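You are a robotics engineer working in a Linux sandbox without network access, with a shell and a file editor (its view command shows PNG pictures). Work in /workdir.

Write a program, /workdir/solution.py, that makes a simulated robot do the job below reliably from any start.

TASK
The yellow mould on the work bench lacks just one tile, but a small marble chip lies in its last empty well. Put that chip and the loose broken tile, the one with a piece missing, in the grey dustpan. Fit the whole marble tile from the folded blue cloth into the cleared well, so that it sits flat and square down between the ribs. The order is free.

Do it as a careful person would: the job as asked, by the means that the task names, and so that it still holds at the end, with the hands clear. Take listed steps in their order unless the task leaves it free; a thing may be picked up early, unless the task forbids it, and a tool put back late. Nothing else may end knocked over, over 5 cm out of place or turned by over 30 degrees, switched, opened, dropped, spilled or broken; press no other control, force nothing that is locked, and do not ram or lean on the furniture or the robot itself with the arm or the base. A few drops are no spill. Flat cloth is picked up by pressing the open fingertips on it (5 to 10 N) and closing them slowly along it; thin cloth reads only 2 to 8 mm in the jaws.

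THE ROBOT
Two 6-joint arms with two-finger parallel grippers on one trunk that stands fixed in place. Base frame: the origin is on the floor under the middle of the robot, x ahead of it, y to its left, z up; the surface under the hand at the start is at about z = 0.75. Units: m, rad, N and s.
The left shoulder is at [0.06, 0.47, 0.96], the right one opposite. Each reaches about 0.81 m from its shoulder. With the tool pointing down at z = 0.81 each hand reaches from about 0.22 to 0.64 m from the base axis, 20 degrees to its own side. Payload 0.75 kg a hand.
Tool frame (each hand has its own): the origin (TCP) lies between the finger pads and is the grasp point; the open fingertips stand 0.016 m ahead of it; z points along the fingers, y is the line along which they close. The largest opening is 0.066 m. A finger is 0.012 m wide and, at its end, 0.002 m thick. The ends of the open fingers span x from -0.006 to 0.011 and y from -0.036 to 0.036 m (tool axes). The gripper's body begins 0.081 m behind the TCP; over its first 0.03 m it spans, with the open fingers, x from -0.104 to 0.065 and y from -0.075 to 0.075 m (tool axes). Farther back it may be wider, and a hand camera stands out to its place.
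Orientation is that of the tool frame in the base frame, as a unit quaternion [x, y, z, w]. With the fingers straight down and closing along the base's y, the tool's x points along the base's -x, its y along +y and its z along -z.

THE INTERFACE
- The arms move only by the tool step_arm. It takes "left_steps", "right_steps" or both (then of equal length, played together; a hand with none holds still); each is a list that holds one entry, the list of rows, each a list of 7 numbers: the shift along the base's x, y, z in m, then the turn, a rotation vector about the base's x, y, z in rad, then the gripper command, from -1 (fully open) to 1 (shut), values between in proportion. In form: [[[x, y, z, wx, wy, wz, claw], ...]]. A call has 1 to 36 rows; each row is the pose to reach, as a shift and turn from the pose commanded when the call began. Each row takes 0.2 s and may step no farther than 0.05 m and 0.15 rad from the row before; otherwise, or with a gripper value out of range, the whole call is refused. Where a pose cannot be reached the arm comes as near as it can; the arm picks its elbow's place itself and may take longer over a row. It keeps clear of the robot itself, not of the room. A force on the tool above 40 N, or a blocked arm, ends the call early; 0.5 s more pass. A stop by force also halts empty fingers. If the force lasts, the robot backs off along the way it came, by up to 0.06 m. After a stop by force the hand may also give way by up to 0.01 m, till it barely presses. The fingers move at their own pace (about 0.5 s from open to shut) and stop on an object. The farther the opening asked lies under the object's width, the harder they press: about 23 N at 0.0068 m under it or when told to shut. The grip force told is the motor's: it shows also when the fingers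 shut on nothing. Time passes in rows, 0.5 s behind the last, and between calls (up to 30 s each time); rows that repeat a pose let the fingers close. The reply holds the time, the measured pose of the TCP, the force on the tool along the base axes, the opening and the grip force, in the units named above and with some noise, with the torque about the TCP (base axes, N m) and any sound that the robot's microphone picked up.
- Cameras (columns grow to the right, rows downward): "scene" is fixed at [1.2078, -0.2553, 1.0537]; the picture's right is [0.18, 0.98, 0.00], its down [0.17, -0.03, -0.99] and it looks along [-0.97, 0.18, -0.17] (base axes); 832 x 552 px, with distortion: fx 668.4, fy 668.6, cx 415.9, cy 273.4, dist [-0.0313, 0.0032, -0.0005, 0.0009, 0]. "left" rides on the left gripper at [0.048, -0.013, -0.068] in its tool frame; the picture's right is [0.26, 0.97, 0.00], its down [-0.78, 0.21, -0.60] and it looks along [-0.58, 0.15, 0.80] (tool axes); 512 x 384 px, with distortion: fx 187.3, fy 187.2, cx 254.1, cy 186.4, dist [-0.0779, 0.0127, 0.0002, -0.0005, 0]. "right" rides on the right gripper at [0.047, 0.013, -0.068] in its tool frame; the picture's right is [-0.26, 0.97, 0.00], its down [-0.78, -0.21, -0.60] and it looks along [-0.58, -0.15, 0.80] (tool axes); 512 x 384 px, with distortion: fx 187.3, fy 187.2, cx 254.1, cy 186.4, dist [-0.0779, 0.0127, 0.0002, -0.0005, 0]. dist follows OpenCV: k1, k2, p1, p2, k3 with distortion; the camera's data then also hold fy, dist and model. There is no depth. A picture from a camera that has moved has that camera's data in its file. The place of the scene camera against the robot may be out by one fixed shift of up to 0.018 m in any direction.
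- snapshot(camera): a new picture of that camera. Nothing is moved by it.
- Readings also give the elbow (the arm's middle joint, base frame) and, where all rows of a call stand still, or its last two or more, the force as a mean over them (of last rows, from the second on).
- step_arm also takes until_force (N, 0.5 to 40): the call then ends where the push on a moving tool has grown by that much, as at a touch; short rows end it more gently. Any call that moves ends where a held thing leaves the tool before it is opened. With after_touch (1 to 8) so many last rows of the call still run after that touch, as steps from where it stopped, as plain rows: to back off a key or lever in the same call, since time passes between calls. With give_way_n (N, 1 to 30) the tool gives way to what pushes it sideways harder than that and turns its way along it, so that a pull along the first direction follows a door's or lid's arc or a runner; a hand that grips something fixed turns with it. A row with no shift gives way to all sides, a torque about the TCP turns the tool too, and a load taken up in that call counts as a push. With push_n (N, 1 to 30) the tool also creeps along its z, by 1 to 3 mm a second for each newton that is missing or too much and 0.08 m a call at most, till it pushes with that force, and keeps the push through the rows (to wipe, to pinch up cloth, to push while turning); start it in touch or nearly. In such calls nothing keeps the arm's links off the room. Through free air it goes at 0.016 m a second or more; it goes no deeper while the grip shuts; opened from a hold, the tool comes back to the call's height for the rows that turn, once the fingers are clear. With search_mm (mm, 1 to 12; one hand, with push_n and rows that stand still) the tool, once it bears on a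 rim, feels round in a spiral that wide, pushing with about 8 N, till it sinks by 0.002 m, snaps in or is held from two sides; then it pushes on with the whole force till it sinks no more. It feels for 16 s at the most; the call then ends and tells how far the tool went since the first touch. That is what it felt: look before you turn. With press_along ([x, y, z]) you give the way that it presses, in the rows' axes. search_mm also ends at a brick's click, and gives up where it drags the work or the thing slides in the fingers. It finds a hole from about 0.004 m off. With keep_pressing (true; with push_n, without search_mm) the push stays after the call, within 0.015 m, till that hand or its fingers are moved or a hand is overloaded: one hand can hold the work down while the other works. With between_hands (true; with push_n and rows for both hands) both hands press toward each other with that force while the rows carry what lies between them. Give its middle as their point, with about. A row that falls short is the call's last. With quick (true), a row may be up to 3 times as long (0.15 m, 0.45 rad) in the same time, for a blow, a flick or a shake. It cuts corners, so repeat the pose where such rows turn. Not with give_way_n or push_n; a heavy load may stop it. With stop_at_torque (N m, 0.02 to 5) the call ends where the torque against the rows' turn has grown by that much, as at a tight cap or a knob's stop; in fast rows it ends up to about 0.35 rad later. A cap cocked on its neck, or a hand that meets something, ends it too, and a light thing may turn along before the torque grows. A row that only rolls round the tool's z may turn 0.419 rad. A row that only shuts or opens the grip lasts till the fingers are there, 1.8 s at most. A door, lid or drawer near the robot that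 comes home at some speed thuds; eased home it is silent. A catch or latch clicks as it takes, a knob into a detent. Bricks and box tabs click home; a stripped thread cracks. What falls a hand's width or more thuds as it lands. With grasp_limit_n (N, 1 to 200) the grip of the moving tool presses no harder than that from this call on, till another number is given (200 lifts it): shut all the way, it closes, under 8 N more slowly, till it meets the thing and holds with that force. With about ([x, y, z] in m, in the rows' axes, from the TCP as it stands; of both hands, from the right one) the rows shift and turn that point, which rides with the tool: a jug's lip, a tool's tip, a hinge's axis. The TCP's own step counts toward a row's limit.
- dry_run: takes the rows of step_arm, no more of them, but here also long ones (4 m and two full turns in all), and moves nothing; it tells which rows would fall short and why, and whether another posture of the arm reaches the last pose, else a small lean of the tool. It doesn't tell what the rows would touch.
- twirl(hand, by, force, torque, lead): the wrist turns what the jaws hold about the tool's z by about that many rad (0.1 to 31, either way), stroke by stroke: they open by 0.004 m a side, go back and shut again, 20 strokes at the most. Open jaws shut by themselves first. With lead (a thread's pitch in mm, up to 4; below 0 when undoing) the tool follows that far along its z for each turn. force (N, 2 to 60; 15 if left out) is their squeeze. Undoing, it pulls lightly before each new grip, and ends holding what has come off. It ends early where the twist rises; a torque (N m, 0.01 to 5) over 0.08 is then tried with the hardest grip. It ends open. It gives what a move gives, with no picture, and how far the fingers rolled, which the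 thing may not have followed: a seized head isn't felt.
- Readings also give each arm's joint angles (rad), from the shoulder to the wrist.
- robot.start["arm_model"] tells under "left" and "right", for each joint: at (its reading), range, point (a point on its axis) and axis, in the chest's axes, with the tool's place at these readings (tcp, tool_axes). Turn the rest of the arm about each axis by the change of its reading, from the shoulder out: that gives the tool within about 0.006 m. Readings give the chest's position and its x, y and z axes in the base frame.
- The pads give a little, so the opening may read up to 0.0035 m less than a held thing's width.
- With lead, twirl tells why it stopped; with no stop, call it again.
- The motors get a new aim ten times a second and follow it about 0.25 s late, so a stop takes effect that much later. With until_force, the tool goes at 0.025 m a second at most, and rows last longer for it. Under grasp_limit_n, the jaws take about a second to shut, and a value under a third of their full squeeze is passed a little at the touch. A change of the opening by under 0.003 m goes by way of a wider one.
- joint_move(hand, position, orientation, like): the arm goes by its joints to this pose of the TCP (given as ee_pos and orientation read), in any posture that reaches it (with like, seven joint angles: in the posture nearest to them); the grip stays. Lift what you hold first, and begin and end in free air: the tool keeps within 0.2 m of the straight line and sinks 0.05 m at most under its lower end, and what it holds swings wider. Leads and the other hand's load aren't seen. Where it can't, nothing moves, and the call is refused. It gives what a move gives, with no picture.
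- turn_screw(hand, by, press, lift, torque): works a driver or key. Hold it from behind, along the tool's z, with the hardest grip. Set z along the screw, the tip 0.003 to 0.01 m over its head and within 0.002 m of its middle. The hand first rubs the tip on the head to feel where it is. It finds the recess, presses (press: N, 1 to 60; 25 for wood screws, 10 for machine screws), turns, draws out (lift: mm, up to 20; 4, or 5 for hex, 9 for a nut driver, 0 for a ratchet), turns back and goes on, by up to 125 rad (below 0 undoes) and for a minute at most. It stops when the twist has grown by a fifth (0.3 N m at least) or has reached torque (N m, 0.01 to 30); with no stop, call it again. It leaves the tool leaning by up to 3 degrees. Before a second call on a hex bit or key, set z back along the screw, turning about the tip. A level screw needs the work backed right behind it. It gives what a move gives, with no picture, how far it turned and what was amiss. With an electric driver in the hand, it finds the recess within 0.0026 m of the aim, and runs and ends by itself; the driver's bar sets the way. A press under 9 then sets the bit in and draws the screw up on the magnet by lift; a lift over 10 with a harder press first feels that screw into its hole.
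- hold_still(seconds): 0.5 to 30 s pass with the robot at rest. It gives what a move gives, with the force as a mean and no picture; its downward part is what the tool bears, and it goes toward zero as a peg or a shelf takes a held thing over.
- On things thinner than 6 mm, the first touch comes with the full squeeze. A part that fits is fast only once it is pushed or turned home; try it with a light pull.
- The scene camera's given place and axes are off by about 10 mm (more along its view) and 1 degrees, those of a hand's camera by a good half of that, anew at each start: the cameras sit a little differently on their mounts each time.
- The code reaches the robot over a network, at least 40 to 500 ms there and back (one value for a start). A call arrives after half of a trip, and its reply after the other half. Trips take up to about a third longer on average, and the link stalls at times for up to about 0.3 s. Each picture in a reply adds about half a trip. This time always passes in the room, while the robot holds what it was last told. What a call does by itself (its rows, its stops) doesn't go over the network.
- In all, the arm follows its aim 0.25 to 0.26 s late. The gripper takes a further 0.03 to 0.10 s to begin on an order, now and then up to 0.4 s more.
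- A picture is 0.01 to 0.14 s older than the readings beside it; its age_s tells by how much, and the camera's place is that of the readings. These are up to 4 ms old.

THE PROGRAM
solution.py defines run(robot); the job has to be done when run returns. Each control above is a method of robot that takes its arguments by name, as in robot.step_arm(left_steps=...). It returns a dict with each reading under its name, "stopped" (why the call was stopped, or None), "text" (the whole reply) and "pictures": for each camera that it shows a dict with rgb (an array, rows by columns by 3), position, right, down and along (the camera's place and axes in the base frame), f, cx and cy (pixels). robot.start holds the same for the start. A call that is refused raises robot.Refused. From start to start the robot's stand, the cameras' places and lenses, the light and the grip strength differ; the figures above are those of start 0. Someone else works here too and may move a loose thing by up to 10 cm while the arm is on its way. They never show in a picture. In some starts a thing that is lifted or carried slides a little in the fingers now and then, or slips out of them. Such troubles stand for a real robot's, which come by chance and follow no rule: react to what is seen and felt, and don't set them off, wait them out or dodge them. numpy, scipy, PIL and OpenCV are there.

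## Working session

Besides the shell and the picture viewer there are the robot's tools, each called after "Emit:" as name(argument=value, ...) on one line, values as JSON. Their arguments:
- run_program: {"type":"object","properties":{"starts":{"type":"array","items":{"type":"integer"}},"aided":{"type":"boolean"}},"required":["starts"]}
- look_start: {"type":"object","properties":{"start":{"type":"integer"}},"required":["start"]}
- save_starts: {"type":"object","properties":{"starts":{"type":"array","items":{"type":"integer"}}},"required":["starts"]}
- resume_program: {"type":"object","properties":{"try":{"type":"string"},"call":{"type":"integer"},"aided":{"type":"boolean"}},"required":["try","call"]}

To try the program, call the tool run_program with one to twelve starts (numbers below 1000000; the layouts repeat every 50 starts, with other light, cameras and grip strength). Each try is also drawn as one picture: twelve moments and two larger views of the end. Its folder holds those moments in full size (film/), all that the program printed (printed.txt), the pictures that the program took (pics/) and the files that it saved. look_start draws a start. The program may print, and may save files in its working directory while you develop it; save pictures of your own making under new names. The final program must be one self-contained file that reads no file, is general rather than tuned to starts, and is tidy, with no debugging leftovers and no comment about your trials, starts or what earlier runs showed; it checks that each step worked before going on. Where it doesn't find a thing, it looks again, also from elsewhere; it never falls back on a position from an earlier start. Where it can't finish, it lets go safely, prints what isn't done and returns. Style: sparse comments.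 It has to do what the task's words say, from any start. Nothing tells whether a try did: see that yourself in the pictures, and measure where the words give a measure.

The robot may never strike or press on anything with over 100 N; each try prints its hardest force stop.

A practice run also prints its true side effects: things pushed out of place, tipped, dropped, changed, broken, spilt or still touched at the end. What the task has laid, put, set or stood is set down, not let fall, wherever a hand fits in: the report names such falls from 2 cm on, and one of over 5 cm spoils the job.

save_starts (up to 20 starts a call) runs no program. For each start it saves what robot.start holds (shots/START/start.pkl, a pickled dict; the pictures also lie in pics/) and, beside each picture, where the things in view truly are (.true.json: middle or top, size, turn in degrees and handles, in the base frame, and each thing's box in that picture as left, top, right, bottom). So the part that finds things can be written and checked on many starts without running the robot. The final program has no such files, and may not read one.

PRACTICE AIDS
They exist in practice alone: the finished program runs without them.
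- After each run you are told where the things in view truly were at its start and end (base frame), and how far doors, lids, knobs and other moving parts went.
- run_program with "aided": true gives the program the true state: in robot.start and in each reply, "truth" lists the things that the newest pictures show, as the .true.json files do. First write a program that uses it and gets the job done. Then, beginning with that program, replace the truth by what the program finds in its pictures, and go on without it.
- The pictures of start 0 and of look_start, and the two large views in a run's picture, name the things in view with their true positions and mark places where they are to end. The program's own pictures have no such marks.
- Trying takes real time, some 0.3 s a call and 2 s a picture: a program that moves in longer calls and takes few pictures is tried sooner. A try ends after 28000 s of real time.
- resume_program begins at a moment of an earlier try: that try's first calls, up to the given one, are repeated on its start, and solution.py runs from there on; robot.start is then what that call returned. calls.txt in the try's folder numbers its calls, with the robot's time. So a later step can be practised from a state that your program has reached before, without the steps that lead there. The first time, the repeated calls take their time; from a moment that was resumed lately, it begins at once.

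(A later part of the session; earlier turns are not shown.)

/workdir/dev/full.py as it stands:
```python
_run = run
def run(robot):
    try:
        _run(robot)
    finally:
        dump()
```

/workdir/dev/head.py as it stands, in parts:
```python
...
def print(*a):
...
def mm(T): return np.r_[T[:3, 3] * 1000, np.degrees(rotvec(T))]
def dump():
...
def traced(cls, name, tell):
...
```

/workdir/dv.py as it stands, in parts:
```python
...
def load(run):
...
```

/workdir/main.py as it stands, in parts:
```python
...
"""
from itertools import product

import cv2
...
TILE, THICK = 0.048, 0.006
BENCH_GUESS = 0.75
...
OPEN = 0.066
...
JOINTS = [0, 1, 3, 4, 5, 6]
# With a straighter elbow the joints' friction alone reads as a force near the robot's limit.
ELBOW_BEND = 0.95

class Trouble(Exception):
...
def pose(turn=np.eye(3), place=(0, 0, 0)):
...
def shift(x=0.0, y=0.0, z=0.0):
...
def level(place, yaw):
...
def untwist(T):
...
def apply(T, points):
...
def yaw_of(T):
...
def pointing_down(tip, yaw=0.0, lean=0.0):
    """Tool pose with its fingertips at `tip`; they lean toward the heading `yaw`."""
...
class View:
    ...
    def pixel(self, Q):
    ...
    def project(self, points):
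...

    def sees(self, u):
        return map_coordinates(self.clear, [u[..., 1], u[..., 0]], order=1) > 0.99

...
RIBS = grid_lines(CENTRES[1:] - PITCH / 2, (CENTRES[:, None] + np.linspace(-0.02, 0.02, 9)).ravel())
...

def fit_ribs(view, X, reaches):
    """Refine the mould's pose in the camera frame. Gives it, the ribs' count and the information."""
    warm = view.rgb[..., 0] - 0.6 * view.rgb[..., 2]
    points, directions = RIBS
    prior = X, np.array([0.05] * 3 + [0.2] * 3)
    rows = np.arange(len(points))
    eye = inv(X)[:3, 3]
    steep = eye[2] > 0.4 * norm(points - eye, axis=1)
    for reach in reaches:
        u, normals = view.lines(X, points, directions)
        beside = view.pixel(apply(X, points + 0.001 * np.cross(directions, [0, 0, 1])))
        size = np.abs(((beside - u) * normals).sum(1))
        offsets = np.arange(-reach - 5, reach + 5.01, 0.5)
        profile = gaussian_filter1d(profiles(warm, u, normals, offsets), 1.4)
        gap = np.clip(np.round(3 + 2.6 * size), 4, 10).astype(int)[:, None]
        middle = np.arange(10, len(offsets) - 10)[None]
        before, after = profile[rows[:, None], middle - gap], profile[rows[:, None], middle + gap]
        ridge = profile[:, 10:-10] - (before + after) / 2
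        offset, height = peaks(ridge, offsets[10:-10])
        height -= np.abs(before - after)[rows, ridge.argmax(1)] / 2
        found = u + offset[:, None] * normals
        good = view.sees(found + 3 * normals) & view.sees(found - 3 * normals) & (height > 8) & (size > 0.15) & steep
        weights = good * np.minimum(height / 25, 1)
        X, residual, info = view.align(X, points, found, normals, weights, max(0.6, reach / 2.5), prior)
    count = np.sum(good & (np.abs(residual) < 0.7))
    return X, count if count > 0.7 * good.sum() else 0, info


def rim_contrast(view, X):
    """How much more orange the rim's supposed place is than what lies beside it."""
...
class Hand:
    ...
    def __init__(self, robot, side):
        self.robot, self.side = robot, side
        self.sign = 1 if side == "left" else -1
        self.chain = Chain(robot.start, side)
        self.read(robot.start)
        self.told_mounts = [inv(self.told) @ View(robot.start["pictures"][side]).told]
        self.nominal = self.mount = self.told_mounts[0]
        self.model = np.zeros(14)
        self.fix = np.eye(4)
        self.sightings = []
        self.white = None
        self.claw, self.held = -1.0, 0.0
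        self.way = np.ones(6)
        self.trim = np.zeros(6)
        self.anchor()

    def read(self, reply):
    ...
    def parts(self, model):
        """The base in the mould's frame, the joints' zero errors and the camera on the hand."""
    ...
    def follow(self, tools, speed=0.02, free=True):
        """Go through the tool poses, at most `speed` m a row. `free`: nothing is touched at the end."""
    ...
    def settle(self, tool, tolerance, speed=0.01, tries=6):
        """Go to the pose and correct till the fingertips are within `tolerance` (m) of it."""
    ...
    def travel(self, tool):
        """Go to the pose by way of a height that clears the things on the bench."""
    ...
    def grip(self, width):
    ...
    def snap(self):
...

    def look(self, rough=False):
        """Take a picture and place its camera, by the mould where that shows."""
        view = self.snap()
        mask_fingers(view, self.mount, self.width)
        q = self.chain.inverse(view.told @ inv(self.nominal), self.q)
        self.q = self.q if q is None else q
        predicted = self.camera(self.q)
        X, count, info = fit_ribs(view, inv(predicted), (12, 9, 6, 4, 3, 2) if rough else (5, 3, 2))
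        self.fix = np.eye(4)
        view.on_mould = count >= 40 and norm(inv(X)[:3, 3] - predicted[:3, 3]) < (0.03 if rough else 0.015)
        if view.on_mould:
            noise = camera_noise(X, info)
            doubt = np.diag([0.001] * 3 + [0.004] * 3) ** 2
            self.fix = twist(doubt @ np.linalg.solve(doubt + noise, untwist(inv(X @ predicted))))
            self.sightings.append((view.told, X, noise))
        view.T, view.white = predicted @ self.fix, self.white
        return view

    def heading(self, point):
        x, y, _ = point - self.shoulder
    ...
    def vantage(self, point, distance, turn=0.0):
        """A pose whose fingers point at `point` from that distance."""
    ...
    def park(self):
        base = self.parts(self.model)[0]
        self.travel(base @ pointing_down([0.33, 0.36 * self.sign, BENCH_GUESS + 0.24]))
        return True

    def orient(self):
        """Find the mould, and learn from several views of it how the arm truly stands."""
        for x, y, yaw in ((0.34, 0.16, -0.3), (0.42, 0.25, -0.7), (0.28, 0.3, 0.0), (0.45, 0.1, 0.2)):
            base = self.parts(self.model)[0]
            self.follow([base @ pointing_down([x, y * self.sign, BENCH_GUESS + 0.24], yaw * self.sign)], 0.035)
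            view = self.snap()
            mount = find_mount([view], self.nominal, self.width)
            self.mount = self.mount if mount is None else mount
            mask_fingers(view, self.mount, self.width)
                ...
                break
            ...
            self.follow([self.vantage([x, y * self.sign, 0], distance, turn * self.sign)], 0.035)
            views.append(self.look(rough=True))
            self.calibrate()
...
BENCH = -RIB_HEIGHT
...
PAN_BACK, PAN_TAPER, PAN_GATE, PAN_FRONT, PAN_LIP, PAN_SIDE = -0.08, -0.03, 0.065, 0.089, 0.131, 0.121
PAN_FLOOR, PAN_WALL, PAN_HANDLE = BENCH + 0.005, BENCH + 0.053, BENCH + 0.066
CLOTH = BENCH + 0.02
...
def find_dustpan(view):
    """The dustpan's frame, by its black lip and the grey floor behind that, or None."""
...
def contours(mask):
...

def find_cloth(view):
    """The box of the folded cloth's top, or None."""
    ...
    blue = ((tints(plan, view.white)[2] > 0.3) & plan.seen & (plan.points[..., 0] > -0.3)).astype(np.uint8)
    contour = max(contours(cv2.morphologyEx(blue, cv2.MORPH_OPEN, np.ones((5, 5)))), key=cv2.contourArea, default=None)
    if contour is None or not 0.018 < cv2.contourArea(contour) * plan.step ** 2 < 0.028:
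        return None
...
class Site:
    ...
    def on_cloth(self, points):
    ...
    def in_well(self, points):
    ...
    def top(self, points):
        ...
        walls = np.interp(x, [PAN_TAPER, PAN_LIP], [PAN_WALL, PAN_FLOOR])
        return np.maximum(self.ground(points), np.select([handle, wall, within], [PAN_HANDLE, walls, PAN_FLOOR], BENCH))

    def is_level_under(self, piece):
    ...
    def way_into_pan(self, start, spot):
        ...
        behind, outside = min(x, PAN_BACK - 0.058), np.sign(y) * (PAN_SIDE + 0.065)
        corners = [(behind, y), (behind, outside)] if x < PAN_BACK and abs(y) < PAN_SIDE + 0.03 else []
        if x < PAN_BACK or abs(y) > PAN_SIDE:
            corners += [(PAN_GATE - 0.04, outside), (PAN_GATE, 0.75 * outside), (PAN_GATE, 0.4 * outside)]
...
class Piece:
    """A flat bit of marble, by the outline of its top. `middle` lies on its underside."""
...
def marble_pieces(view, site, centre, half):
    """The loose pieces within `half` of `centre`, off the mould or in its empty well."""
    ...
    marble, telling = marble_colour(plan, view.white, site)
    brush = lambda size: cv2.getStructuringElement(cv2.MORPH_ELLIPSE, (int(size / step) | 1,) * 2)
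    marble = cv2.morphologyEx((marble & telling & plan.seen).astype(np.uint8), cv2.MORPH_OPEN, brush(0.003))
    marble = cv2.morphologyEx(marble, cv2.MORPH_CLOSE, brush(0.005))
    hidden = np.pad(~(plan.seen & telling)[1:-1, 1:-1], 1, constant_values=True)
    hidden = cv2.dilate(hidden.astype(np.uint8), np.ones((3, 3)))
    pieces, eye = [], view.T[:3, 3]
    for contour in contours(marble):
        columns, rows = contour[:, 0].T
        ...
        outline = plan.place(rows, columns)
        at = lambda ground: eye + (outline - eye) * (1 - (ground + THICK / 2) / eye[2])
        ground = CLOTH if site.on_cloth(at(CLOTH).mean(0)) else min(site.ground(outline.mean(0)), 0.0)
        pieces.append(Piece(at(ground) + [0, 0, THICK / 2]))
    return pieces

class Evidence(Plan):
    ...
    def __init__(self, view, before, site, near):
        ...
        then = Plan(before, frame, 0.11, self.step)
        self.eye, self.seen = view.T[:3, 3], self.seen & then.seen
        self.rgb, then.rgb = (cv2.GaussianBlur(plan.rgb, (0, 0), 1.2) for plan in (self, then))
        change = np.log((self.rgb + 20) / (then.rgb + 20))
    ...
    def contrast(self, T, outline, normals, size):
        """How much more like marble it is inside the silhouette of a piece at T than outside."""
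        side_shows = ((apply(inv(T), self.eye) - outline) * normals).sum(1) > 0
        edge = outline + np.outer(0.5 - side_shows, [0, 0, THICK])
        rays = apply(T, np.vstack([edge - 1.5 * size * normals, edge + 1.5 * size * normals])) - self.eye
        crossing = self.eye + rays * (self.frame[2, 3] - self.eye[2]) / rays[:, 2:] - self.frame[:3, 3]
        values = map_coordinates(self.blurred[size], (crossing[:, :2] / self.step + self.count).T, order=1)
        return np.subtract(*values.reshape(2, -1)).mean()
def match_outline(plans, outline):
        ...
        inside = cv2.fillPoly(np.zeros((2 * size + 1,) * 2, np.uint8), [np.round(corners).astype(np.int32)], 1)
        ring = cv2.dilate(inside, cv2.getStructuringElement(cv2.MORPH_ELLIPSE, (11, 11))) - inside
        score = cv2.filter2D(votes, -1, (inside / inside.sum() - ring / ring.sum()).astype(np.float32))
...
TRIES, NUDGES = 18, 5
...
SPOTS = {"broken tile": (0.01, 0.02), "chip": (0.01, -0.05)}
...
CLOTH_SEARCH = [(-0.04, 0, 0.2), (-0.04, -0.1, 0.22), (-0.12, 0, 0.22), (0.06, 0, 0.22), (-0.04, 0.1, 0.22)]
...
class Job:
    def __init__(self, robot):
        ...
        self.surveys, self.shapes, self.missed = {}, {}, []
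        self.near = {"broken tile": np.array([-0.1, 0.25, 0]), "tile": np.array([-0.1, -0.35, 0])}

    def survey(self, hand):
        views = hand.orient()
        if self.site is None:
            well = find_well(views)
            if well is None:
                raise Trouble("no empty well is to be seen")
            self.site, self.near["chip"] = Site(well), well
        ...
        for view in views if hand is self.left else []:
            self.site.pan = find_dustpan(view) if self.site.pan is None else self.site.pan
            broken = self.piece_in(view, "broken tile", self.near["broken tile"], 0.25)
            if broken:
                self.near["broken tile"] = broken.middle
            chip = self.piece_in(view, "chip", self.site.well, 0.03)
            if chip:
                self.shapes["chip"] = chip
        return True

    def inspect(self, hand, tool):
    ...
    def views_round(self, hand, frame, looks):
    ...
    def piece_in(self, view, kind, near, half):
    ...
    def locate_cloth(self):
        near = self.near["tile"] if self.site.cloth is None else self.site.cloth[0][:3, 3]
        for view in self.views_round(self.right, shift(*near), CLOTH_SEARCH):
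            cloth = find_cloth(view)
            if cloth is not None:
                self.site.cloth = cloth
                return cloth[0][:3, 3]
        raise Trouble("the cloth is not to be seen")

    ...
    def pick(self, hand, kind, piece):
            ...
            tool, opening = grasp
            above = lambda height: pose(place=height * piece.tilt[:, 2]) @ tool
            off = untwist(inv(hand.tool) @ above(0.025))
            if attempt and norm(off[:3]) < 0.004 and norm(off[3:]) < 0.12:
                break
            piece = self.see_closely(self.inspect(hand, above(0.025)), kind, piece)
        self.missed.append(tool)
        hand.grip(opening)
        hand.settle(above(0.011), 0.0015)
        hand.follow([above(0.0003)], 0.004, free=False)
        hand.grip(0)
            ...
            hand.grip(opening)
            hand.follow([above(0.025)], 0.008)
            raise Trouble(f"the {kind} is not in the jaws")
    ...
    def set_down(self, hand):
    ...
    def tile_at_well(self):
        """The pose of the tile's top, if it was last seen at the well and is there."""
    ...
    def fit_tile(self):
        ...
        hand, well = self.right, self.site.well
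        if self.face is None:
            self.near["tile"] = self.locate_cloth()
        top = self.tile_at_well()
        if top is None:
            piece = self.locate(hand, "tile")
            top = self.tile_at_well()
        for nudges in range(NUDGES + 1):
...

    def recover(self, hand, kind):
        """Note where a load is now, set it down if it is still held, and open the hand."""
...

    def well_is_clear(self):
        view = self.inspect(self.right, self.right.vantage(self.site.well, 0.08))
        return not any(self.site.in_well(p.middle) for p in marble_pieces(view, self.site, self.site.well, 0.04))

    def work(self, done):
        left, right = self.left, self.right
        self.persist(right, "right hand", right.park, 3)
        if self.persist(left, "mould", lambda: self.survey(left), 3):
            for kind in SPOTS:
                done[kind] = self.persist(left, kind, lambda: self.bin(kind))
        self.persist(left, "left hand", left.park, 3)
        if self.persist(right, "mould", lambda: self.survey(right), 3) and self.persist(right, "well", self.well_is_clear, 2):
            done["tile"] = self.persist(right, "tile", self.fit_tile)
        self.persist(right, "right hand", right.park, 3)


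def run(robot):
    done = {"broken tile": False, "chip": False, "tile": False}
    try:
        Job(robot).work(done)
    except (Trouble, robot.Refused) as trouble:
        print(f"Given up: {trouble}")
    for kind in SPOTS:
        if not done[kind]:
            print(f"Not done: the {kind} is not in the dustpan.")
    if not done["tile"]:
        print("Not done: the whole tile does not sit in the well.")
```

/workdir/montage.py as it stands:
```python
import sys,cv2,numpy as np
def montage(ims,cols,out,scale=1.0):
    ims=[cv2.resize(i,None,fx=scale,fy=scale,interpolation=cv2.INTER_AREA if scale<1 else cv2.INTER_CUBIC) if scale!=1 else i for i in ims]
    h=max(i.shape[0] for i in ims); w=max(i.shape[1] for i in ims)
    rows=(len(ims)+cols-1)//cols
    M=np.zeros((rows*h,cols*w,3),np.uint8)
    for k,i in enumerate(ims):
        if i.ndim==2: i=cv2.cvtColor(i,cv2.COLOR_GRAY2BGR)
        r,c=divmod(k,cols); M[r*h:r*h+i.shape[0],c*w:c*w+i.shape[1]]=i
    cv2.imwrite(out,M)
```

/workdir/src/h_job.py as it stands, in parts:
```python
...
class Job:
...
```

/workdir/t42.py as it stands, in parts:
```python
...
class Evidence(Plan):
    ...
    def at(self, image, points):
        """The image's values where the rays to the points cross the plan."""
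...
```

View /workdir/runs/023_start34/film.png

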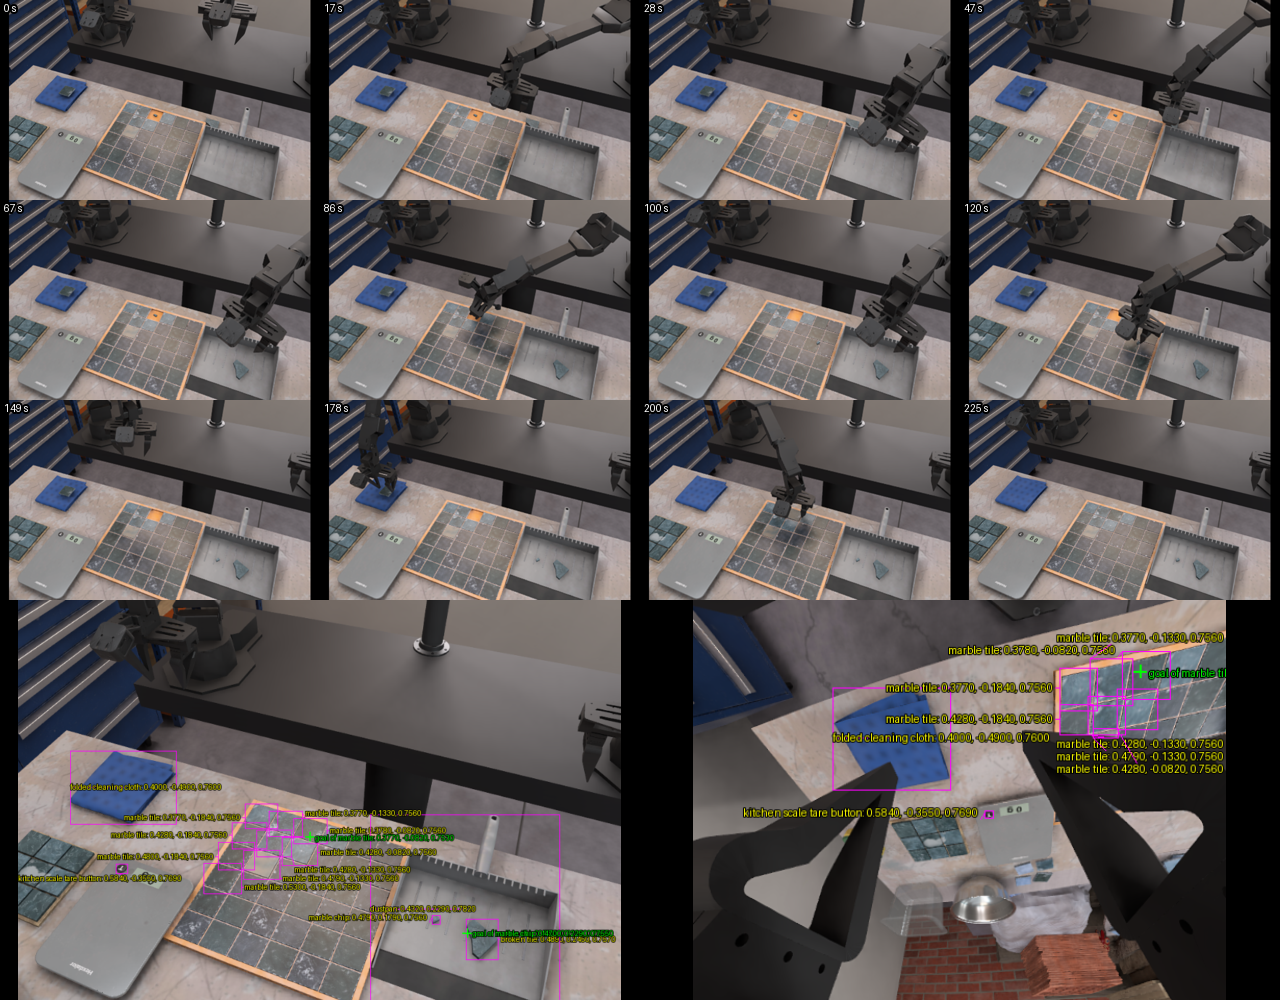

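View /workdir/runs/023_start34/pics/000_scene.png

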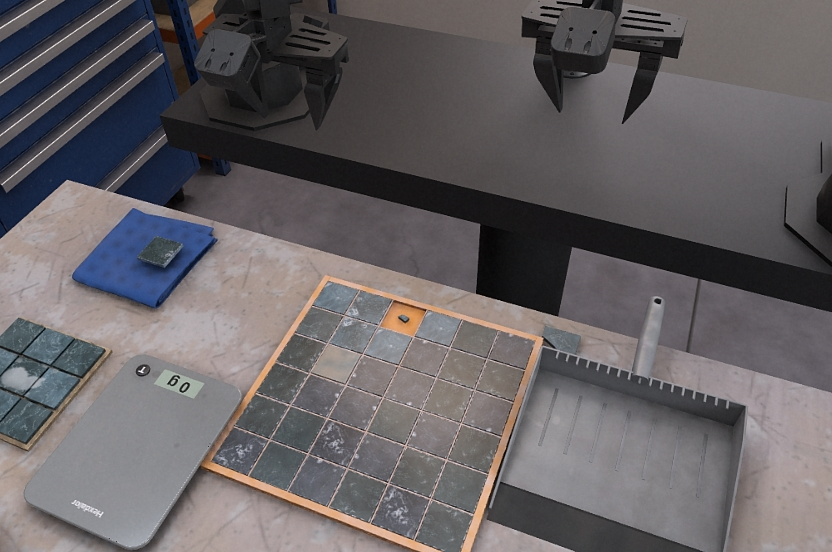

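```bash
cd /workdir && cat > t50.py <<'EOF'
from dv import *
from multiprocessing import Pool
def expected(v):
    points=RIBS[0]; eye=v.T[:3,3]
    steep=eye[2]>0.4*norm(points-eye,axis=1)
    return int((v.sees(v.project(points))&steep).sum())
def one(run):
    out=[]
    for i,v in enumerate(load(run)):
        X=inv(v.T)
        out.append((run,i,expected(v),bool(v.on_mould),int(fit_ribs(v,X,(2,))[1]),round(float(rim_contrast(v,X)),1)))
    return out
runs=sorted(r.split('/')[1] for r in glob.glob('runs/0[12]*_start*') if r.split('/')[1][:3] in ('019','020','021','022','023','018','016'))
with Pool(6) as p: R=sum(p.map(one,runs),[])
pickle.dump(R,open('tmp/exp.pkl','wb'))
for lo,hi in ((0,40),(40,60),(60,80),(80,100),(100,130),(130,160),(160,200),(200,300),(300,999)):
    S=[r for r in R if lo<=r[2]<hi]
    print(lo,hi,len(S),sum(not r[3] for r in S),'rim',np.percentile([r[5] for r in S if r[3]] or [0],[0,1,5,50]))
print([r for r in R if r[2]>=100 and not r[3]])
EOF
python3 t50.py
```

```text
0 40 248 248 rim [0. 0. 0. 0.]
40 60 41 34 rim [ 8.9  9.4 11.4 17.9]
60 80 24 5 rim [ 8.1  8.5 10.2 23.7]
80 100 11 0 rim [-5.2 -4.1  0.4 25.8]
100 130 55 1 rim [ 8.   9.3 12.1 25.2]
130 160 188 3 rim [ 1.1  7.3 11.2 26. ]
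160 200 175 0 rim [ 7.2  9.1 10.8 22.1]
200 300 221 0 rim [ 9.   9.3 12.7 32.7]
300 999 796 0 rim [23.9 27.9 29.9 34.4]
[('021_start21', 77, 135, False, 5, 8.5), ('021_start21', 99, 144, False, 18, 6.8), ('021_start21', 110, 136, False, 22, 6.7), ('021_start21', 130, 124, False, 15, 4.6)]
```

```bash
cd /workdir && python3 - <<'EOF'
def edit(p, pairs):
    s=open(p).read()
    for a,b in pairs:
        assert s.count(a)==1,(p,a,s.count(a))
        s=s.replace(a,b)
    open(p,'w').write(s)

edit('src/c_mould.py',[
('''def fit_ribs(view, X, reaches):''','''def seen_steeply(X):
    eye = inv(X)[:3, 3]
    return eye[2] > 0.4 * norm(RIBS[0] - eye, axis=1)


def ribs_due(view, X):
    """How many points on the ribs ought to show, with the mould at X in the camera frame."""
    return np.sum(view.sees(view.pixel(apply(X, RIBS[0]))) & seen_steeply(X))


def fit_ribs(view, X, reaches):'''),
('''    rows = np.arange(len(points))
    eye = inv(X)[:3, 3]
    steep = eye[2] > 0.4 * norm(points - eye, axis=1)
''','''    rows, steep = np.arange(len(points)), seen_steeply(X)
'''),
])
edit('src/d_hand.py',[
('''        self.white = None
''','''        self.white, self.oriented = None, False
'''),
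('''            self.sightings.append((view.told, X, noise))
''','''            self.sightings.append((view.told, X, noise))
        elif self.oriented and ribs_due(view, inv(predicted)) >= 200:
            self.oriented = False
            raise Trouble("the mould is no longer where it was")
'''),
('''    def look(self, rough=False):
        """Take a picture and place its camera, by the mould where that shows."""
        view = self.snap()
''','''    def look(self):
        """Take a picture and place its camera, by the mould where that shows."""
        view, rough = self.snap(), not self.oriented
'''),
('''self.look(rough=True)''','''self.look()'''),
('''            self.follow([base @ pointing_down([x, y * self.sign, BENCH_GUESS + 0.24], yaw * self.sign)], 0.035)
''','''            self.travel(base @ pointing_down([x, y * self.sign, BENCH_GUESS + 0.24], yaw * self.sign))
'''),
])
edit('src/e_things.py',[
('''        corners = [(behind, y), (behind, outside)] if x < PAN_BACK and abs(y) < PAN_SIDE + 0.03 else []
''','''        corners = []
        if x < PAN_BACK and abs(y) < PAN_SIDE + 0.025:
            corners += [(behind, y), (behind, np.sign(y) * (PAN_SIDE + 0.025)), (PAN_BACK - 0.02, outside)]
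'''),
('''    contour = max(contours(cv2.morphologyEx(blue, cv2.MORPH_OPEN, np.ones((5, 5)))), key=cv2.contourArea, default=None)
''','''    blue = cv2.morphologyEx(blue, cv2.MORPH_OPEN, np.ones((5, 5)))
    contour = max(contours(blue), key=cv2.contourArea, default=None)
'''),
('''def find_cloth(view):''','''def disc(size):
    return cv2.getStructuringElement(cv2.MORPH_ELLIPSE, (int(size) | 1,) * 2)


def find_cloth(view):'''),
('''    brush = lambda size: cv2.getStructuringElement(cv2.MORPH_ELLIPSE, (int(size / step) | 1,) * 2)
''',''),
('brush(0.003)','disc(0.003 / step)'),('brush(0.005)','disc(0.005 / step)'),
('cv2.getStructuringElement(cv2.MORPH_ELLIPSE, (11, 11))','disc(11)'),
('''        at = lambda ground: eye + (outline - eye) * (1 - (ground + THICK / 2) / eye[2])
        ground = CLOTH if site.on_cloth(at(CLOTH).mean(0)) else min(site.ground(outline.mean(0)), 0.0)
        pieces.append(Piece(at(ground) + [0, 0, THICK / 2]))
''','''        middle = outline.mean(0)
        ground = CLOTH if site.on_cloth(view.at_height(middle, CLOTH + THICK / 2)) else min(site.ground(middle), 0.0)
        pieces.append(Piece(view.at_height(outline, ground + THICK / 2) + [0, 0, THICK / 2]))
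'''),
('''    pieces, eye = [], view.T[:3, 3]
''','''    pieces = []
'''),
('''        self.eye, self.seen = view.T[:3, 3], self.seen & then.seen
''','''        self.view, self.seen = view, self.seen & then.seen
'''),
('''((apply(inv(T), self.eye) - outline)''','''((apply(inv(T), self.view.T[:3, 3]) - outline)'''),
('''        rays = apply(T, np.vstack([edge - 1.5 * size * normals, edge + 1.5 * size * normals])) - self.eye
        crossing = self.eye + rays * (self.frame[2, 3] - self.eye[2]) / rays[:, 2:] - self.frame[:3, 3]
''','''        beside = apply(T, np.vstack([edge - 1.5 * size * normals, edge + 1.5 * size * normals]))
        crossing = self.view.at_height(beside, self.frame[2, 3]) - self.frame[:3, 3]
'''),
('''        return np.maximum(self.ground(points), np.select([handle, wall, within], [PAN_HANDLE, walls, PAN_FLOOR], BENCH))
''','''        pan = np.select([handle, wall, within], [PAN_HANDLE, walls, PAN_FLOOR], BENCH)
        return np.maximum(self.ground(points), pan)
'''),
])
edit('src/b_view.py',[
('''    def sees(self, u):''','''    def at_height(self, points, z):
        """Where the lines of sight through the points cross that height."""
        eye = self.T[:3, 3]
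        rays = points - eye
        return eye + rays * (z - eye[2]) / rays[..., 2:]

    def sees(self, u):'''),
])
edit('src/h_job.py',[
('''"tile": np.array([-0.1, -0.35, 0])}''','''"cloth": np.array([-0.1, -0.35, 0])}'''),
('''    def survey(self, hand):
        views = hand.orient()
''','''    def survey(self, hand):
        """Orient the hand by the mould if that is due, and note what shows on the way."""
        if hand.oriented:
            return
        views = hand.orient()
'''),
('''            self.site.pan = find_dustpan(view) if self.site.pan is None else self.site.pan
            broken = self.piece_in(view, "broken tile", self.near["broken tile"], 0.25)
            if broken:
                self.near["broken tile"] = broken.middle
            chip = self.piece_in(view, "chip", self.site.well, 0.03)
            if chip:
                self.shapes["chip"] = chip
        return True
''','''            self.site.pan = find_dustpan(view) if self.site.pan is None else self.site.pan
            broken = self.piece_in(view, "broken tile", self.near["broken tile"], 0.25)
            if broken:
                self.near["broken tile"] = broken.middle
            chip = self.piece_in(view, "chip", self.site.well, 0.03)
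            if chip:
                self.shapes["chip"] = chip
        hand.oriented = True
'''),
('''        near = self.near["tile"] if self.site.cloth is None else self.site.cloth[0][:3, 3]
        for view in self.views_round(self.right, shift(*near), CLOTH_SEARCH):
            cloth = find_cloth(view)
            if cloth is not None:
                self.site.cloth = cloth
                return cloth[0][:3, 3]
''','''        for view in self.views_round(self.right, shift(*self.near["cloth"]), CLOTH_SEARCH):
            cloth = find_cloth(view)
            if cloth is not None:
                self.site.cloth, self.near["cloth"] = cloth, cloth[0][:3, 3]
                self.near.setdefault("tile", self.near["cloth"])
                return
'''),
('''        if self.face is None:
            self.near["tile"] = self.locate_cloth()
        top = self.tile_at_well()
        if top is None:
''','''        top = self.tile_at_well()
        if top is None:
            self.locate_cloth()
'''),
('''            above = lambda height: pose(place=height * piece.tilt[:, 2]) @ tool
            off = untwist(inv(hand.tool) @ above(0.025))
''','''            hover, close, down = (pose(place=height * piece.tilt[:, 2]) @ tool for height in (0.025, 0.011, 0.0003))
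            off = untwist(inv(hand.tool) @ hover)
'''),
('self.inspect(hand, above(0.025))','self.inspect(hand, hover)'),
('hand.settle(above(0.011), 0.0015)','hand.settle(close, 0.0015)'),
('hand.follow([above(0.0003)]','hand.follow([down]'),
('hand.follow([above(0.025)], 0.008)','hand.follow([hover], 0.008)'),
])
s=open('src/h_job.py').read()
a=s.index('    def recover(self, hand, kind):')
s=s[:a]+'''    def well_is_clear(self):
        well = self.site.well
        view = self.inspect(self.right, self.right.vantage(well, 0.08))
        return not any(self.site.in_well(piece.middle) for piece in marble_pieces(view, self.site, well, 0.04))

    def recover(self, hand, name):
        """Note where a load is now, set it down if it is still held, and open the hand."""
        with self.reporting(name):
            if self.load is not None:
                self.near[name] = hand.tip * [1, 1, 0]
                if hand.width > 0.6 * hand.held > 0:
                    self.set_down(hand)
        self.load = None
        with self.reporting(name):
            hand.grip(OPEN)

    @contextmanager
    def reporting(self, name):
        try:
            yield
        except self.troubles as trouble:
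            print(f"{name}: {trouble}")

    def persist(self, hand, name, step, tries=TRIES):
        """Repeat the step till it tells that it is done."""
        for _ in range(tries):
            try:
                self.survey(hand)
                if step():
                    return True
            except self.troubles as trouble:
                print(f"{name}: {trouble}")
                self.recover(hand, name)
        return False

    def park(self, hand):
        for _ in range(3):
            with self.reporting(f"{hand.side} hand"):
                return hand.park()

    def work(self, done):
        left, right = self.left, self.right
        self.park(right)
        for kind in SPOTS:
            done[kind] = self.persist(left, kind, partial(self.bin, kind))
        self.park(left)
        if all(done[kind] for kind in SPOTS) or self.persist(right, "well", self.well_is_clear, 3):
            done["tile"] = self.persist(right, "tile", self.fit_tile)
        self.park(right)


'''+s[s.index('def run(robot):'):]
open('src/h_job.py','w').write(s)
edit('src/d_hand.py',[('''BENCH_GUESS + 0.24]))
        return True
''','''BENCH_GUESS + 0.24]))
''')])
edit('src/a_geometry.py',[('from itertools import product\n','from contextlib import contextmanager\nfrom functools import partial\nfrom itertools import product\n'),
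("# With a straighter elbow the joints' friction alone reads as a force near the robot's limit.\n","# The least bend of the elbow: in a straighter arm, joint friction reads as a large force.\n")])
EOF
python3 build.py && awk 'length>120{print FILENAME": "FNR": "length}' src/*.py; python3 -m pyflakes main.py 2>&1 | head; python3 -c "import main"; sed -n 1,125p src/h_job.py
```

```text
python3.13: No module named pyflakes
TRIES, NUDGES = 18, 5
CLEARANCE = 0.01
# Where the scrap is laid, in the dustpan's frame.
SPOTS = {"broken tile": (0.01, 0.02), "chip": (0.01, -0.05)}
# Where to look for a thing: a shift from its last place, and the distance.
SEARCH = [(0, 0, 0.11), (0.07, 0, 0.11), (-0.05, 0, 0.11), (0, 0.1, 0.11), (0, -0.1, 0.11),
          (0.05, 0.2, 0.18), (0.05, -0.2, 0.18)]
PAN_SEARCH = [(0.04, 0, 0.17), (0.1, 0, 0.2), (0, 0.1, 0.22), (0, -0.1, 0.22), (-0.08, 0, 0.22)]
CLOTH_SEARCH = [(-0.04, 0, 0.2), (-0.04, -0.1, 0.22), (-0.12, 0, 0.22), (0.06, 0, 0.22), (-0.04, 0.1, 0.22)]
QUARTERS = np.arange(-1, 3) * np.pi / 2


class Job:
    def __init__(self, robot):
        self.troubles = Trouble, robot.Refused, np.linalg.LinAlgError
        self.left, self.right = Hand(robot, "left"), Hand(robot, "right")
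        self.site = self.face = self.load = None
        self.surveys, self.shapes, self.missed = {}, {}, []
        self.near = {"broken tile": np.array([-0.1, 0.25, 0]), "cloth": np.array([-0.1, -0.35, 0])}

    def survey(self, hand):
        """Orient the hand by the mould if that is due, and note what shows on the way."""
        if hand.oriented:
            return
        views = hand.orient()
        if self.site is None:
            well = find_well(views)
            if well is None:
                raise Trouble("no empty well is to be seen")
            self.site, self.near["chip"] = Site(well), well
        self.surveys[hand] = [view for view in views[1:] if view.on_mould]
        for view in views if hand is self.left else []:
            self.site.pan = find_dustpan(view) if self.site.pan is None else self.site.pan
            broken = self.piece_in(view, "broken tile", self.near["broken tile"], 0.25)
            if broken:
                self.near["broken tile"] = broken.middle
            chip = self.piece_in(view, "chip", self.site.well, 0.03)
            if chip:
                self.shapes["chip"] = chip
        hand.oriented = True

    def inspect(self, hand, tool):
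        if hand.claw > -1:
            hand.grip(OPEN)
        hand.travel(tool)
        return hand.look()

    def views_round(self, hand, frame, looks):
        for x, y, distance in looks:
            try:
                yield self.inspect(hand, hand.vantage(apply(frame, [x, y, 0]), distance))
            except OutOfReach:
                continue

    def piece_in(self, view, kind, near, half):
        pieces = sorted(marble_pieces(view, self.site, near, half), key=lambda p: norm(p.middle - near))
        if kind == "tile" and self.face:
            guesses = [(p.middle, 0.02) for p in pieces if 400 < p.area < 3000][:1] + [(near, min(half, 0.08))]
            for (x, y, z), reach in guesses:
                top = self.face.find(view, shift(x, y, max(z, 0) + THICK / 2), reach)
                if top is not None:
                    return whole_tile(top)
        elif kind == "tile":
            pieces = [p for p in pieces if norm(p.middle - self.site.cloth[0][:3, 3]) < 0.15]
        return next((p for p in pieces if p.kind == kind), None)

    def compare(self, hand, kind, near):
        """Repeat the best three earlier views of that place. Gives a score and the piece that has come there."""
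        patch = near + np.pad(np.mgrid[-2:3, -2:3].reshape(2, -1).T * 0.02, ((0, 0), (0, 1)))
        earlier = sorted(self.surveys[hand], key=lambda v: -v.sees(v.project(patch)).mean() / norm(v.T[:3, 3] - near))
        plans = [Evidence(self.inspect(hand, view.T @ inv(hand.mount)), view, self.site, near) for view in earlier[:3]]
        return find_shape(plans, self.site, self.shapes[kind])

    def locate(self, hand, kind):
        """Look where the piece was last, then round about. Scrap on the laid tiles or aslant takes several views."""
        near, finds = self.near[kind], []
        for view in self.views_round(hand, shift(*near), SEARCH):
            piece = self.piece_in(view, kind, near, 0.2)
            if kind in self.shapes and (not self.site.is_level_under(piece) if piece else not finds):
                finds.append(self.compare(hand, kind, piece.middle if piece else near))
            if piece:
                finds.append((1.0, piece))
            if any(score >= 1 for score, _ in finds):
                break
        score, piece = max(finds, key=lambda find: find[0], default=(0, None))
        if score < 0.75:
            raise Trouble(f"the {kind} is not to be seen")
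        self.near[kind] = piece.middle
        if kind != "tile":
            self.shapes.setdefault(kind, piece)
        return piece

    def locate_pan(self):
        for view in self.views_round(self.left, shift(y=0.3) if self.site.pan is None else self.site.pan, PAN_SEARCH):
            pan = find_dustpan(view)
            if pan is not None:
                self.site.pan = pan
                return
        raise Trouble("the dustpan is not to be seen")

    def locate_cloth(self):
        for view in self.views_round(self.right, shift(*self.near["cloth"]), CLOTH_SEARCH):
            cloth = find_cloth(view)
            if cloth is not None:
                self.site.cloth, self.near["cloth"] = cloth, cloth[0][:3, 3]
                self.near.setdefault("tile", self.near["cloth"])
                return
        raise Trouble("the cloth is not to be seen")

    def see_closely(self, view, kind, piece):
        """The piece as the hovering hand sees it. The whole tile's pattern is learnt here."""
        if piece.by_change:
            return piece
        piece = self.piece_in(view, kind, piece.middle, 0.06)
        if piece is None:
            raise Trouble(f"the {kind} is no longer where it was")
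        if kind == "tile" and not (self.face and self.face.find(view, piece.box, 0.005) is not None):
            top = fit_edges(view, piece.box, LYING)
            if top is not None:
                self.face, piece = Face(view, top), whole_tile(top)
        return piece

    def drag(self, hand, piece):
```

```bash
cd /workdir && sed -i 's/self.troubles = Trouble, robot.Refused, np.linalg.LinAlgError/self.troubles = Trouble, robot.Refused, ArithmeticError, ValueError, cv2.error/' src/h_job.py && cat > dev/d2.py <<'EOF'
def fake_move(job, hand, rng):
    D = level([*rng.uniform(-0.06, 0.06, 2), 0], rng.uniform(-0.15, 0.15))
    base = D @ hand.parts(hand.model)[0]
    hand.model[:4] = *base[:3, 3], yaw_of(base)
    if job.site.pan is not None: job.site.pan = D @ job.site.pan
    for k in ('broken tile', 'cloth', 'tile'):
        if k in job.near: job.near[k] = apply(D, job.near[k])
    if job.site.cloth: job.site.cloth = (D @ job.site.cloth[0], job.site.cloth[1])
    print('fake move', hand.side, mm(D))
_locate2 = Job.locate
def locate2(self, hand, kind):
    piece = None
    if not hasattr(hand, 'moved'):
        hand.moved = True
        fake_move(self, hand, np.random.default_rng(int(abs(hand.q[0]) * 1e7)))
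    return _locate2(self, hand, kind)
Job.locate = locate2
traced(Job, 'locate_cloth', lambda s, r: f'{s.site.cloth[0][:3, 3] * 1000} {s.site.cloth[1] * 1000}')
EOF
python3 build.py dev/head.py dev/d2.py dev/full.py && python3 -c "import solution"
```

```text
(no output)
```

Emit:
run_program(starts=[40,41,42,43], aided=true)

```text
start 40: the program ran to its end; ended at 268 s after 163 calls; force stops 0; side effects: none; picture: runs/024_start40/film.png
truly, at the start (base frame, m): broken tile middle [0.345, 0.175, 0.753], turned -90.0 degrees; dustpan top [0.47, 0.28, 0.755], turned 0.0 degrees; marble chip middle [0.377, -0.032, 0.755], turned -90.0 degrees; marble tile middle [0.4, -0.41, 0.773], turned -90.0 degrees; first row third well top [0.377, -0.032, 0.753], turned 90.0 degrees; marble tile middle [0.377, 0.121, 0.756], turned 180.0 degrees; marble tile middle [0.428, 0.121, 0.756], turned 90.0 degrees; marble tile middle [0.377, 0.07, 0.756], turned 90.0 degrees; marble tile middle [0.48, 0.121, 0.756], turned 0.0 degrees; marble tile middle [0.429, 0.07, 0.756], turned 90.0 degrees; dustpan middle [0.432, 0.28, 0.782], turned 0.0 degrees; marble tile middle [0.48, 0.07, 0.756], turned 180.0 degrees; marble tile middle [0.378, 0.019, 0.756], turned -90.0 degrees; marble tile middle [0.53, 0.121, 0.756], turned 180.0 degrees; marble tile middle [0.428, 0.019, 0.756], turned 180.0 degrees; marble tile middle [0.531, 0.07, 0.756], turned -90.0 degrees
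truly, at the end (base frame, m): broken tile middle [0.488, 0.3, 0.757], turned -113.0 degrees; dustpan top [0.471, 0.281, 0.755], turned 0.0 degrees; marble chip middle [0.481, 0.233, 0.756], turned -12.0 degrees; marble tile middle [0.378, -0.032, 0.756], turned -91.0 degrees; first row third well top [0.377, -0.032, 0.753], turned 90.0 degrees; folded cleaning cloth middle [0.4, -0.44, 0.76], turned -90.0 degrees; dustpan middle [0.433, 0.281, 0.782], turned 0.0 degrees; marble tile middle [0.377, -0.134, 0.756], turned -90.0 degrees; kitchen scale tare button middle [0.584, -0.305, 0.769], slid to -0.0 (shut 0.0, open 0.002); marble tile middle [0.377, 0.121, 0.756], turned 180.0 degrees; marble tile middle [0.428, -0.134, 0.756], turned -90.0 degrees; marble tile middle [0.428, 0.121, 0.756], turned 90.0 degrees; marble tile middle [0.48, -0.134, 0.756], turned 180.0 degrees; marble tile middle [0.48, 0.121, 0.756], turned 0.0 degrees; marble tile middle [0.377, -0.083, 0.756], turned -90.0 degrees; marble tile middle [0.377, 0.07, 0.756], turned 90.0 degrees
truly, parts that move: kitchen scale tare button slides from 0 (shut) to 2 (open) mm: -0 at the start, -0 to -0 on the way, -0 at the end
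fake move left [-45.2 -14.5   0.    0.    0.    0.3]
broken tile: the mould is no longer where it was
fake move right [ 49.  -39.6   0.    0.    0.   -6.6]
tile: the mould is no longer where it was

start 41: the program ran to its end; ended at 1194 s after 657 calls; force stops 0; side effects: bench chip tipped; picture: runs/024_start41/film.png
truly, at the start (base frame, m): broken tile middle [0.345, 0.125, 0.753], turned -90.0 degrees; dustpan top [0.47, 0.23, 0.755], turned 0.0 degrees; marble chip middle [0.377, -0.082, 0.755], turned -90.0 degrees; marble tile middle [0.4, -0.46, 0.773], turned -90.0 degrees; first row third well top [0.377, -0.082, 0.753], turned 90.0 degrees; marble tile middle [0.377, 0.071, 0.756], turned 180.0 degrees; marble tile middle [0.377, 0.02, 0.756], turned 90.0 degrees; marble tile middle [0.428, 0.071, 0.756], turned 90.0 degrees; marble tile middle [0.429, 0.02, 0.756], turned 90.0 degrees; marble tile middle [0.377, -0.031, 0.756], turned -90.0 degrees; marble tile middle [0.48, 0.071, 0.756], turned 0.0 degrees; marble tile middle [0.428, -0.031, 0.756], turned 180.0 degrees; marble tile middle [0.48, 0.02, 0.756], turned 180.0 degrees; marble tile middle [0.48, -0.031, 0.756], turned 0.0 degrees; dustpan middle [0.432, 0.23, 0.782], turned 0.0 degrees; marble tile middle [0.53, 0.071, 0.756], turned 180.0 degrees
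truly, at the end (base frame, m): broken tile middle [0.488, 0.245, 0.757], turned -119.0 degrees; dustpan top [0.469, 0.227, 0.755], turned 0.0 degrees; marble chip middle [0.479, 0.099, 0.761], turned 1.0 degrees; marble tile middle [0.377, -0.082, 0.756], turned -180.0 degrees; first row third well top [0.378, -0.082, 0.753], turned 90.0 degrees; folded cleaning cloth middle [0.4, -0.49, 0.76], turned -90.0 degrees; marble tile middle [0.377, -0.184, 0.756], turned -90.0 degrees; dustpan middle [0.431, 0.227, 0.782], turned 0.0 degrees; marble tile middle [0.428, -0.184, 0.756], turned -90.0 degrees; marble tile middle [0.377, -0.133, 0.756], turned -90.0 degrees; marble tile middle [0.48, -0.184, 0.756], turned 180.0 degrees; kitchen scale tare button middle [0.584, -0.355, 0.769], slid to -0.0 (shut 0.0, open 0.002); marble tile middle [0.429, -0.133, 0.756], turned 180.0 degrees; marble tile middle [0.531, -0.184, 0.756], turned 180.0 degrees; marble tile middle [0.48, -0.133, 0.756], turned -90.0 degrees; marble tile middle [0.428, -0.082, 0.756], turned -90.0 degrees
truly, parts that move: kitchen scale tare button slides from 0 (shut) to 2 (open) mm: -0 at the start, -0 to -0 on the way, -0 at the end
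fake move left [-38.9  36.    0.    0.    0.   -2.5]
broken tile: the mould is no longer where it was
chip: the left arm stopped: stopped in row 31 (left hand): the held thing left the tool; the commanded pose is
chip: the fingers don't fit round the chip
chip: the fingers don't fit round the chip
chip: the fingers don't fit round the chip
chip: the fingers don't fit round the chip
chip: the fingers don't fit round the chip
chip: the fingers don't fit round the chip
chip: the fingers don't fit round the chip
chip: the fingers don't fit round the chip
chip: the fingers don't fit round the chip
chip: the fingers don't fit round the chip
chip: the fingers don't fit round the chip
chip: the fingers don't fit round the chip
chip: the fingers don't fit round the chip
chip: the fingers don't fit round the chip
chip: the fingers don't fit round the chip
chip: the fingers don't fit round the chip
chip: the fingers don't fit round the chip
fake move right [ 5.2 24.3  0.   0.   0.   0.4]
tile: the right arm stopped: stopped in row 12 (right hand): the held thing left the tool; the commanded pose 
tile: the right arm stopped: stopped in row 5 (right hand): the held thing left the tool; the commanded pose i
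tile: the right arm stopped: stopped in row 22 (right hand): the held thing left the tool; the commanded pose 
tile: the right arm stopped: stopped in row 6 (right hand): the held thing left the tool; the commanded pose i
tile: the right arm stopped: stopped in row 35 (right hand): the held thing left the tool; the commanded pose 
tile: the mould is no longer where it was
Not done: the chip is not in the dustpan.

start 42: the program ran to its end; ended at 456 s after 240 calls; force stops 0; side effects: none; picture: runs/024_start42/film.png
truly, at the start (base frame, m): broken tile middle [0.345, 0.175, 0.753], turned -90.0 degrees; dustpan top [0.47, 0.28, 0.755], turned 0.0 degrees; marble chip middle [0.377, -0.032, 0.755], turned -90.0 degrees; marble tile middle [0.4, -0.41, 0.773], turned -90.0 degrees; first row third well top [0.377, -0.032, 0.753], turned 90.0 degrees; marble tile middle [0.377, -0.134, 0.756], turned -90.0 degrees; marble tile middle [0.377, -0.083, 0.756], turned -90.0 degrees; marble tile middle [0.428, -0.134, 0.756], turned -90.0 degrees; marble tile middle [0.429, -0.083, 0.756], turned 180.0 degrees; marble tile middle [0.428, -0.032, 0.756], turned -90.0 degrees; marble tile middle [0.48, -0.134, 0.756], turned 180.0 degrees; marble tile middle [0.479, -0.083, 0.756], turned -90.0 degrees; marble tile middle [0.378, 0.019, 0.756], turned -90.0 degrees; marble tile middle [0.377, 0.121, 0.756], turned 180.0 degrees; marble tile middle [0.479, -0.032, 0.756], turned -90.0 degrees; marble tile middle [0.428, 0.019, 0.756], turned 180.0 degrees
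truly, at the end (base frame, m): broken tile middle [0.489, 0.298, 0.757], turned -112.0 degrees; dustpan top [0.47, 0.28, 0.755], turned 0.0 degrees; marble chip middle [0.476, 0.231, 0.756], turned -13.0 degrees; marble tile middle [0.377, -0.033, 0.756], turned 0.0 degrees; first row third well top [0.378, -0.032, 0.753], turned 90.0 degrees; folded cleaning cloth middle [0.4, -0.44, 0.76], turned -90.0 degrees; dustpan middle [0.432, 0.28, 0.782], turned 0.0 degrees; marble tile middle [0.378, -0.135, 0.756], turned -90.0 degrees; kitchen scale tare button middle [0.584, -0.305, 0.769], slid to -0.0 (shut 0.0, open 0.002); marble tile middle [0.429, -0.134, 0.756], turned -90.0 degrees; marble tile middle [0.377, 0.121, 0.756], turned -180.0 degrees; marble tile middle [0.428, 0.121, 0.756], turned 90.0 degrees; marble tile middle [0.48, -0.134, 0.756], turned -180.0 degrees; marble tile middle [0.378, -0.083, 0.756], turned -90.0 degrees; marble tile middle [0.48, 0.12, 0.756], turned 0.0 degrees; marble tile middle [0.429, -0.083, 0.756], turned -180.0 degrees
truly, parts that move: kitchen scale tare button slides from 0 (shut) to 2 (open) mm: -0 at the start, -0 to -0 on the way, -0 at the end
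fake move left [-48.3  40.1   0.    0.    0.    7. ]
broken tile: the mould is no longer where it was
fake move right [-36.9 -49.9   0.    0.    0.   -2.1]
tile: the right arm stopped: stopped in row 36 (right hand): the held thing left the tool; the commanded pose 
tile: the right hand has lost its load
tile: the mould is no longer where it was

start 43: the program ran to its end; ended at 363 s after 188 calls; force stops 0; side effects: none; picture: runs/024_start43/film.png
truly, at the start (base frame, m): broken tile middle [0.345, 0.125, 0.753], turned -90.0 degrees; dustpan top [0.47, 0.23, 0.755], turned 0.0 degrees; marble chip middle [0.377, -0.082, 0.755], turned -90.0 degrees; marble tile middle [0.4, -0.46, 0.773], turned -90.0 degrees; first row third well top [0.377, -0.082, 0.753], turned 90.0 degrees; marble tile middle [0.377, -0.184, 0.756], turned -90.0 degrees; marble tile middle [0.377, -0.133, 0.756], turned -90.0 degrees; marble tile middle [0.428, -0.184, 0.756], turned -90.0 degrees; marble tile middle [0.428, -0.133, 0.756], turned 180.0 degrees; marble tile middle [0.48, -0.184, 0.756], turned 180.0 degrees; marble tile middle [0.428, -0.082, 0.756], turned -90.0 degrees; marble tile middle [0.479, -0.133, 0.756], turned -90.0 degrees; marble tile middle [0.479, -0.082, 0.756], turned -90.0 degrees; marble tile middle [0.377, 0.071, 0.756], turned 180.0 degrees; marble tile middle [0.377, -0.031, 0.756], turned -90.0 degrees; marble tile middle [0.53, -0.184, 0.756], turned 180.0 degrees
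truly, at the end (base frame, m): broken tile middle [0.495, 0.258, 0.757], turned -120.0 degrees; dustpan top [0.473, 0.242, 0.755], turned -2.0 degrees; marble chip middle [0.472, 0.196, 0.756], turned -22.0 degrees; marble tile middle [0.381, -0.063, 0.756], turned 177.0 degrees; first row third well top [0.381, -0.063, 0.753], turned 87.0 degrees; folded cleaning cloth middle [0.4, -0.491, 0.76], turned -90.0 degrees; marble tile middle [0.376, -0.165, 0.756], turned -93.0 degrees; dustpan middle [0.435, 0.244, 0.782], turned -2.0 degrees; marble tile middle [0.427, -0.167, 0.756], turned -93.0 degrees; marble tile middle [0.478, -0.17, 0.756], turned 177.0 degrees; kitchen scale tare button middle [0.584, -0.355, 0.769], slid to -0.0 (shut 0.0, open 0.002); marble tile middle [0.378, -0.114, 0.756], turned -93.0 degrees; marble tile middle [0.429, -0.117, 0.756], turned 177.0 degrees; marble tile middle [0.529, -0.172, 0.756], turned 177.0 degrees; marble tile middle [0.48, -0.119, 0.756], turned -93.0 degrees; marble tile middle [0.387, 0.09, 0.756], turned 177.0 degrees
truly, parts that move: kitchen scale tare button slides from 0 (shut) to 2 (open) mm: -0 at the start, -0 to -0 on the way, -0 at the end
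fake move left [19.1 28.9  0.   0.   0.   2.5]
broken tile: the mould is no longer where it was
fake move right [ 17.5 -33.    0.    0.    0.    0.8]
tile: the mould is no longer where it was
```

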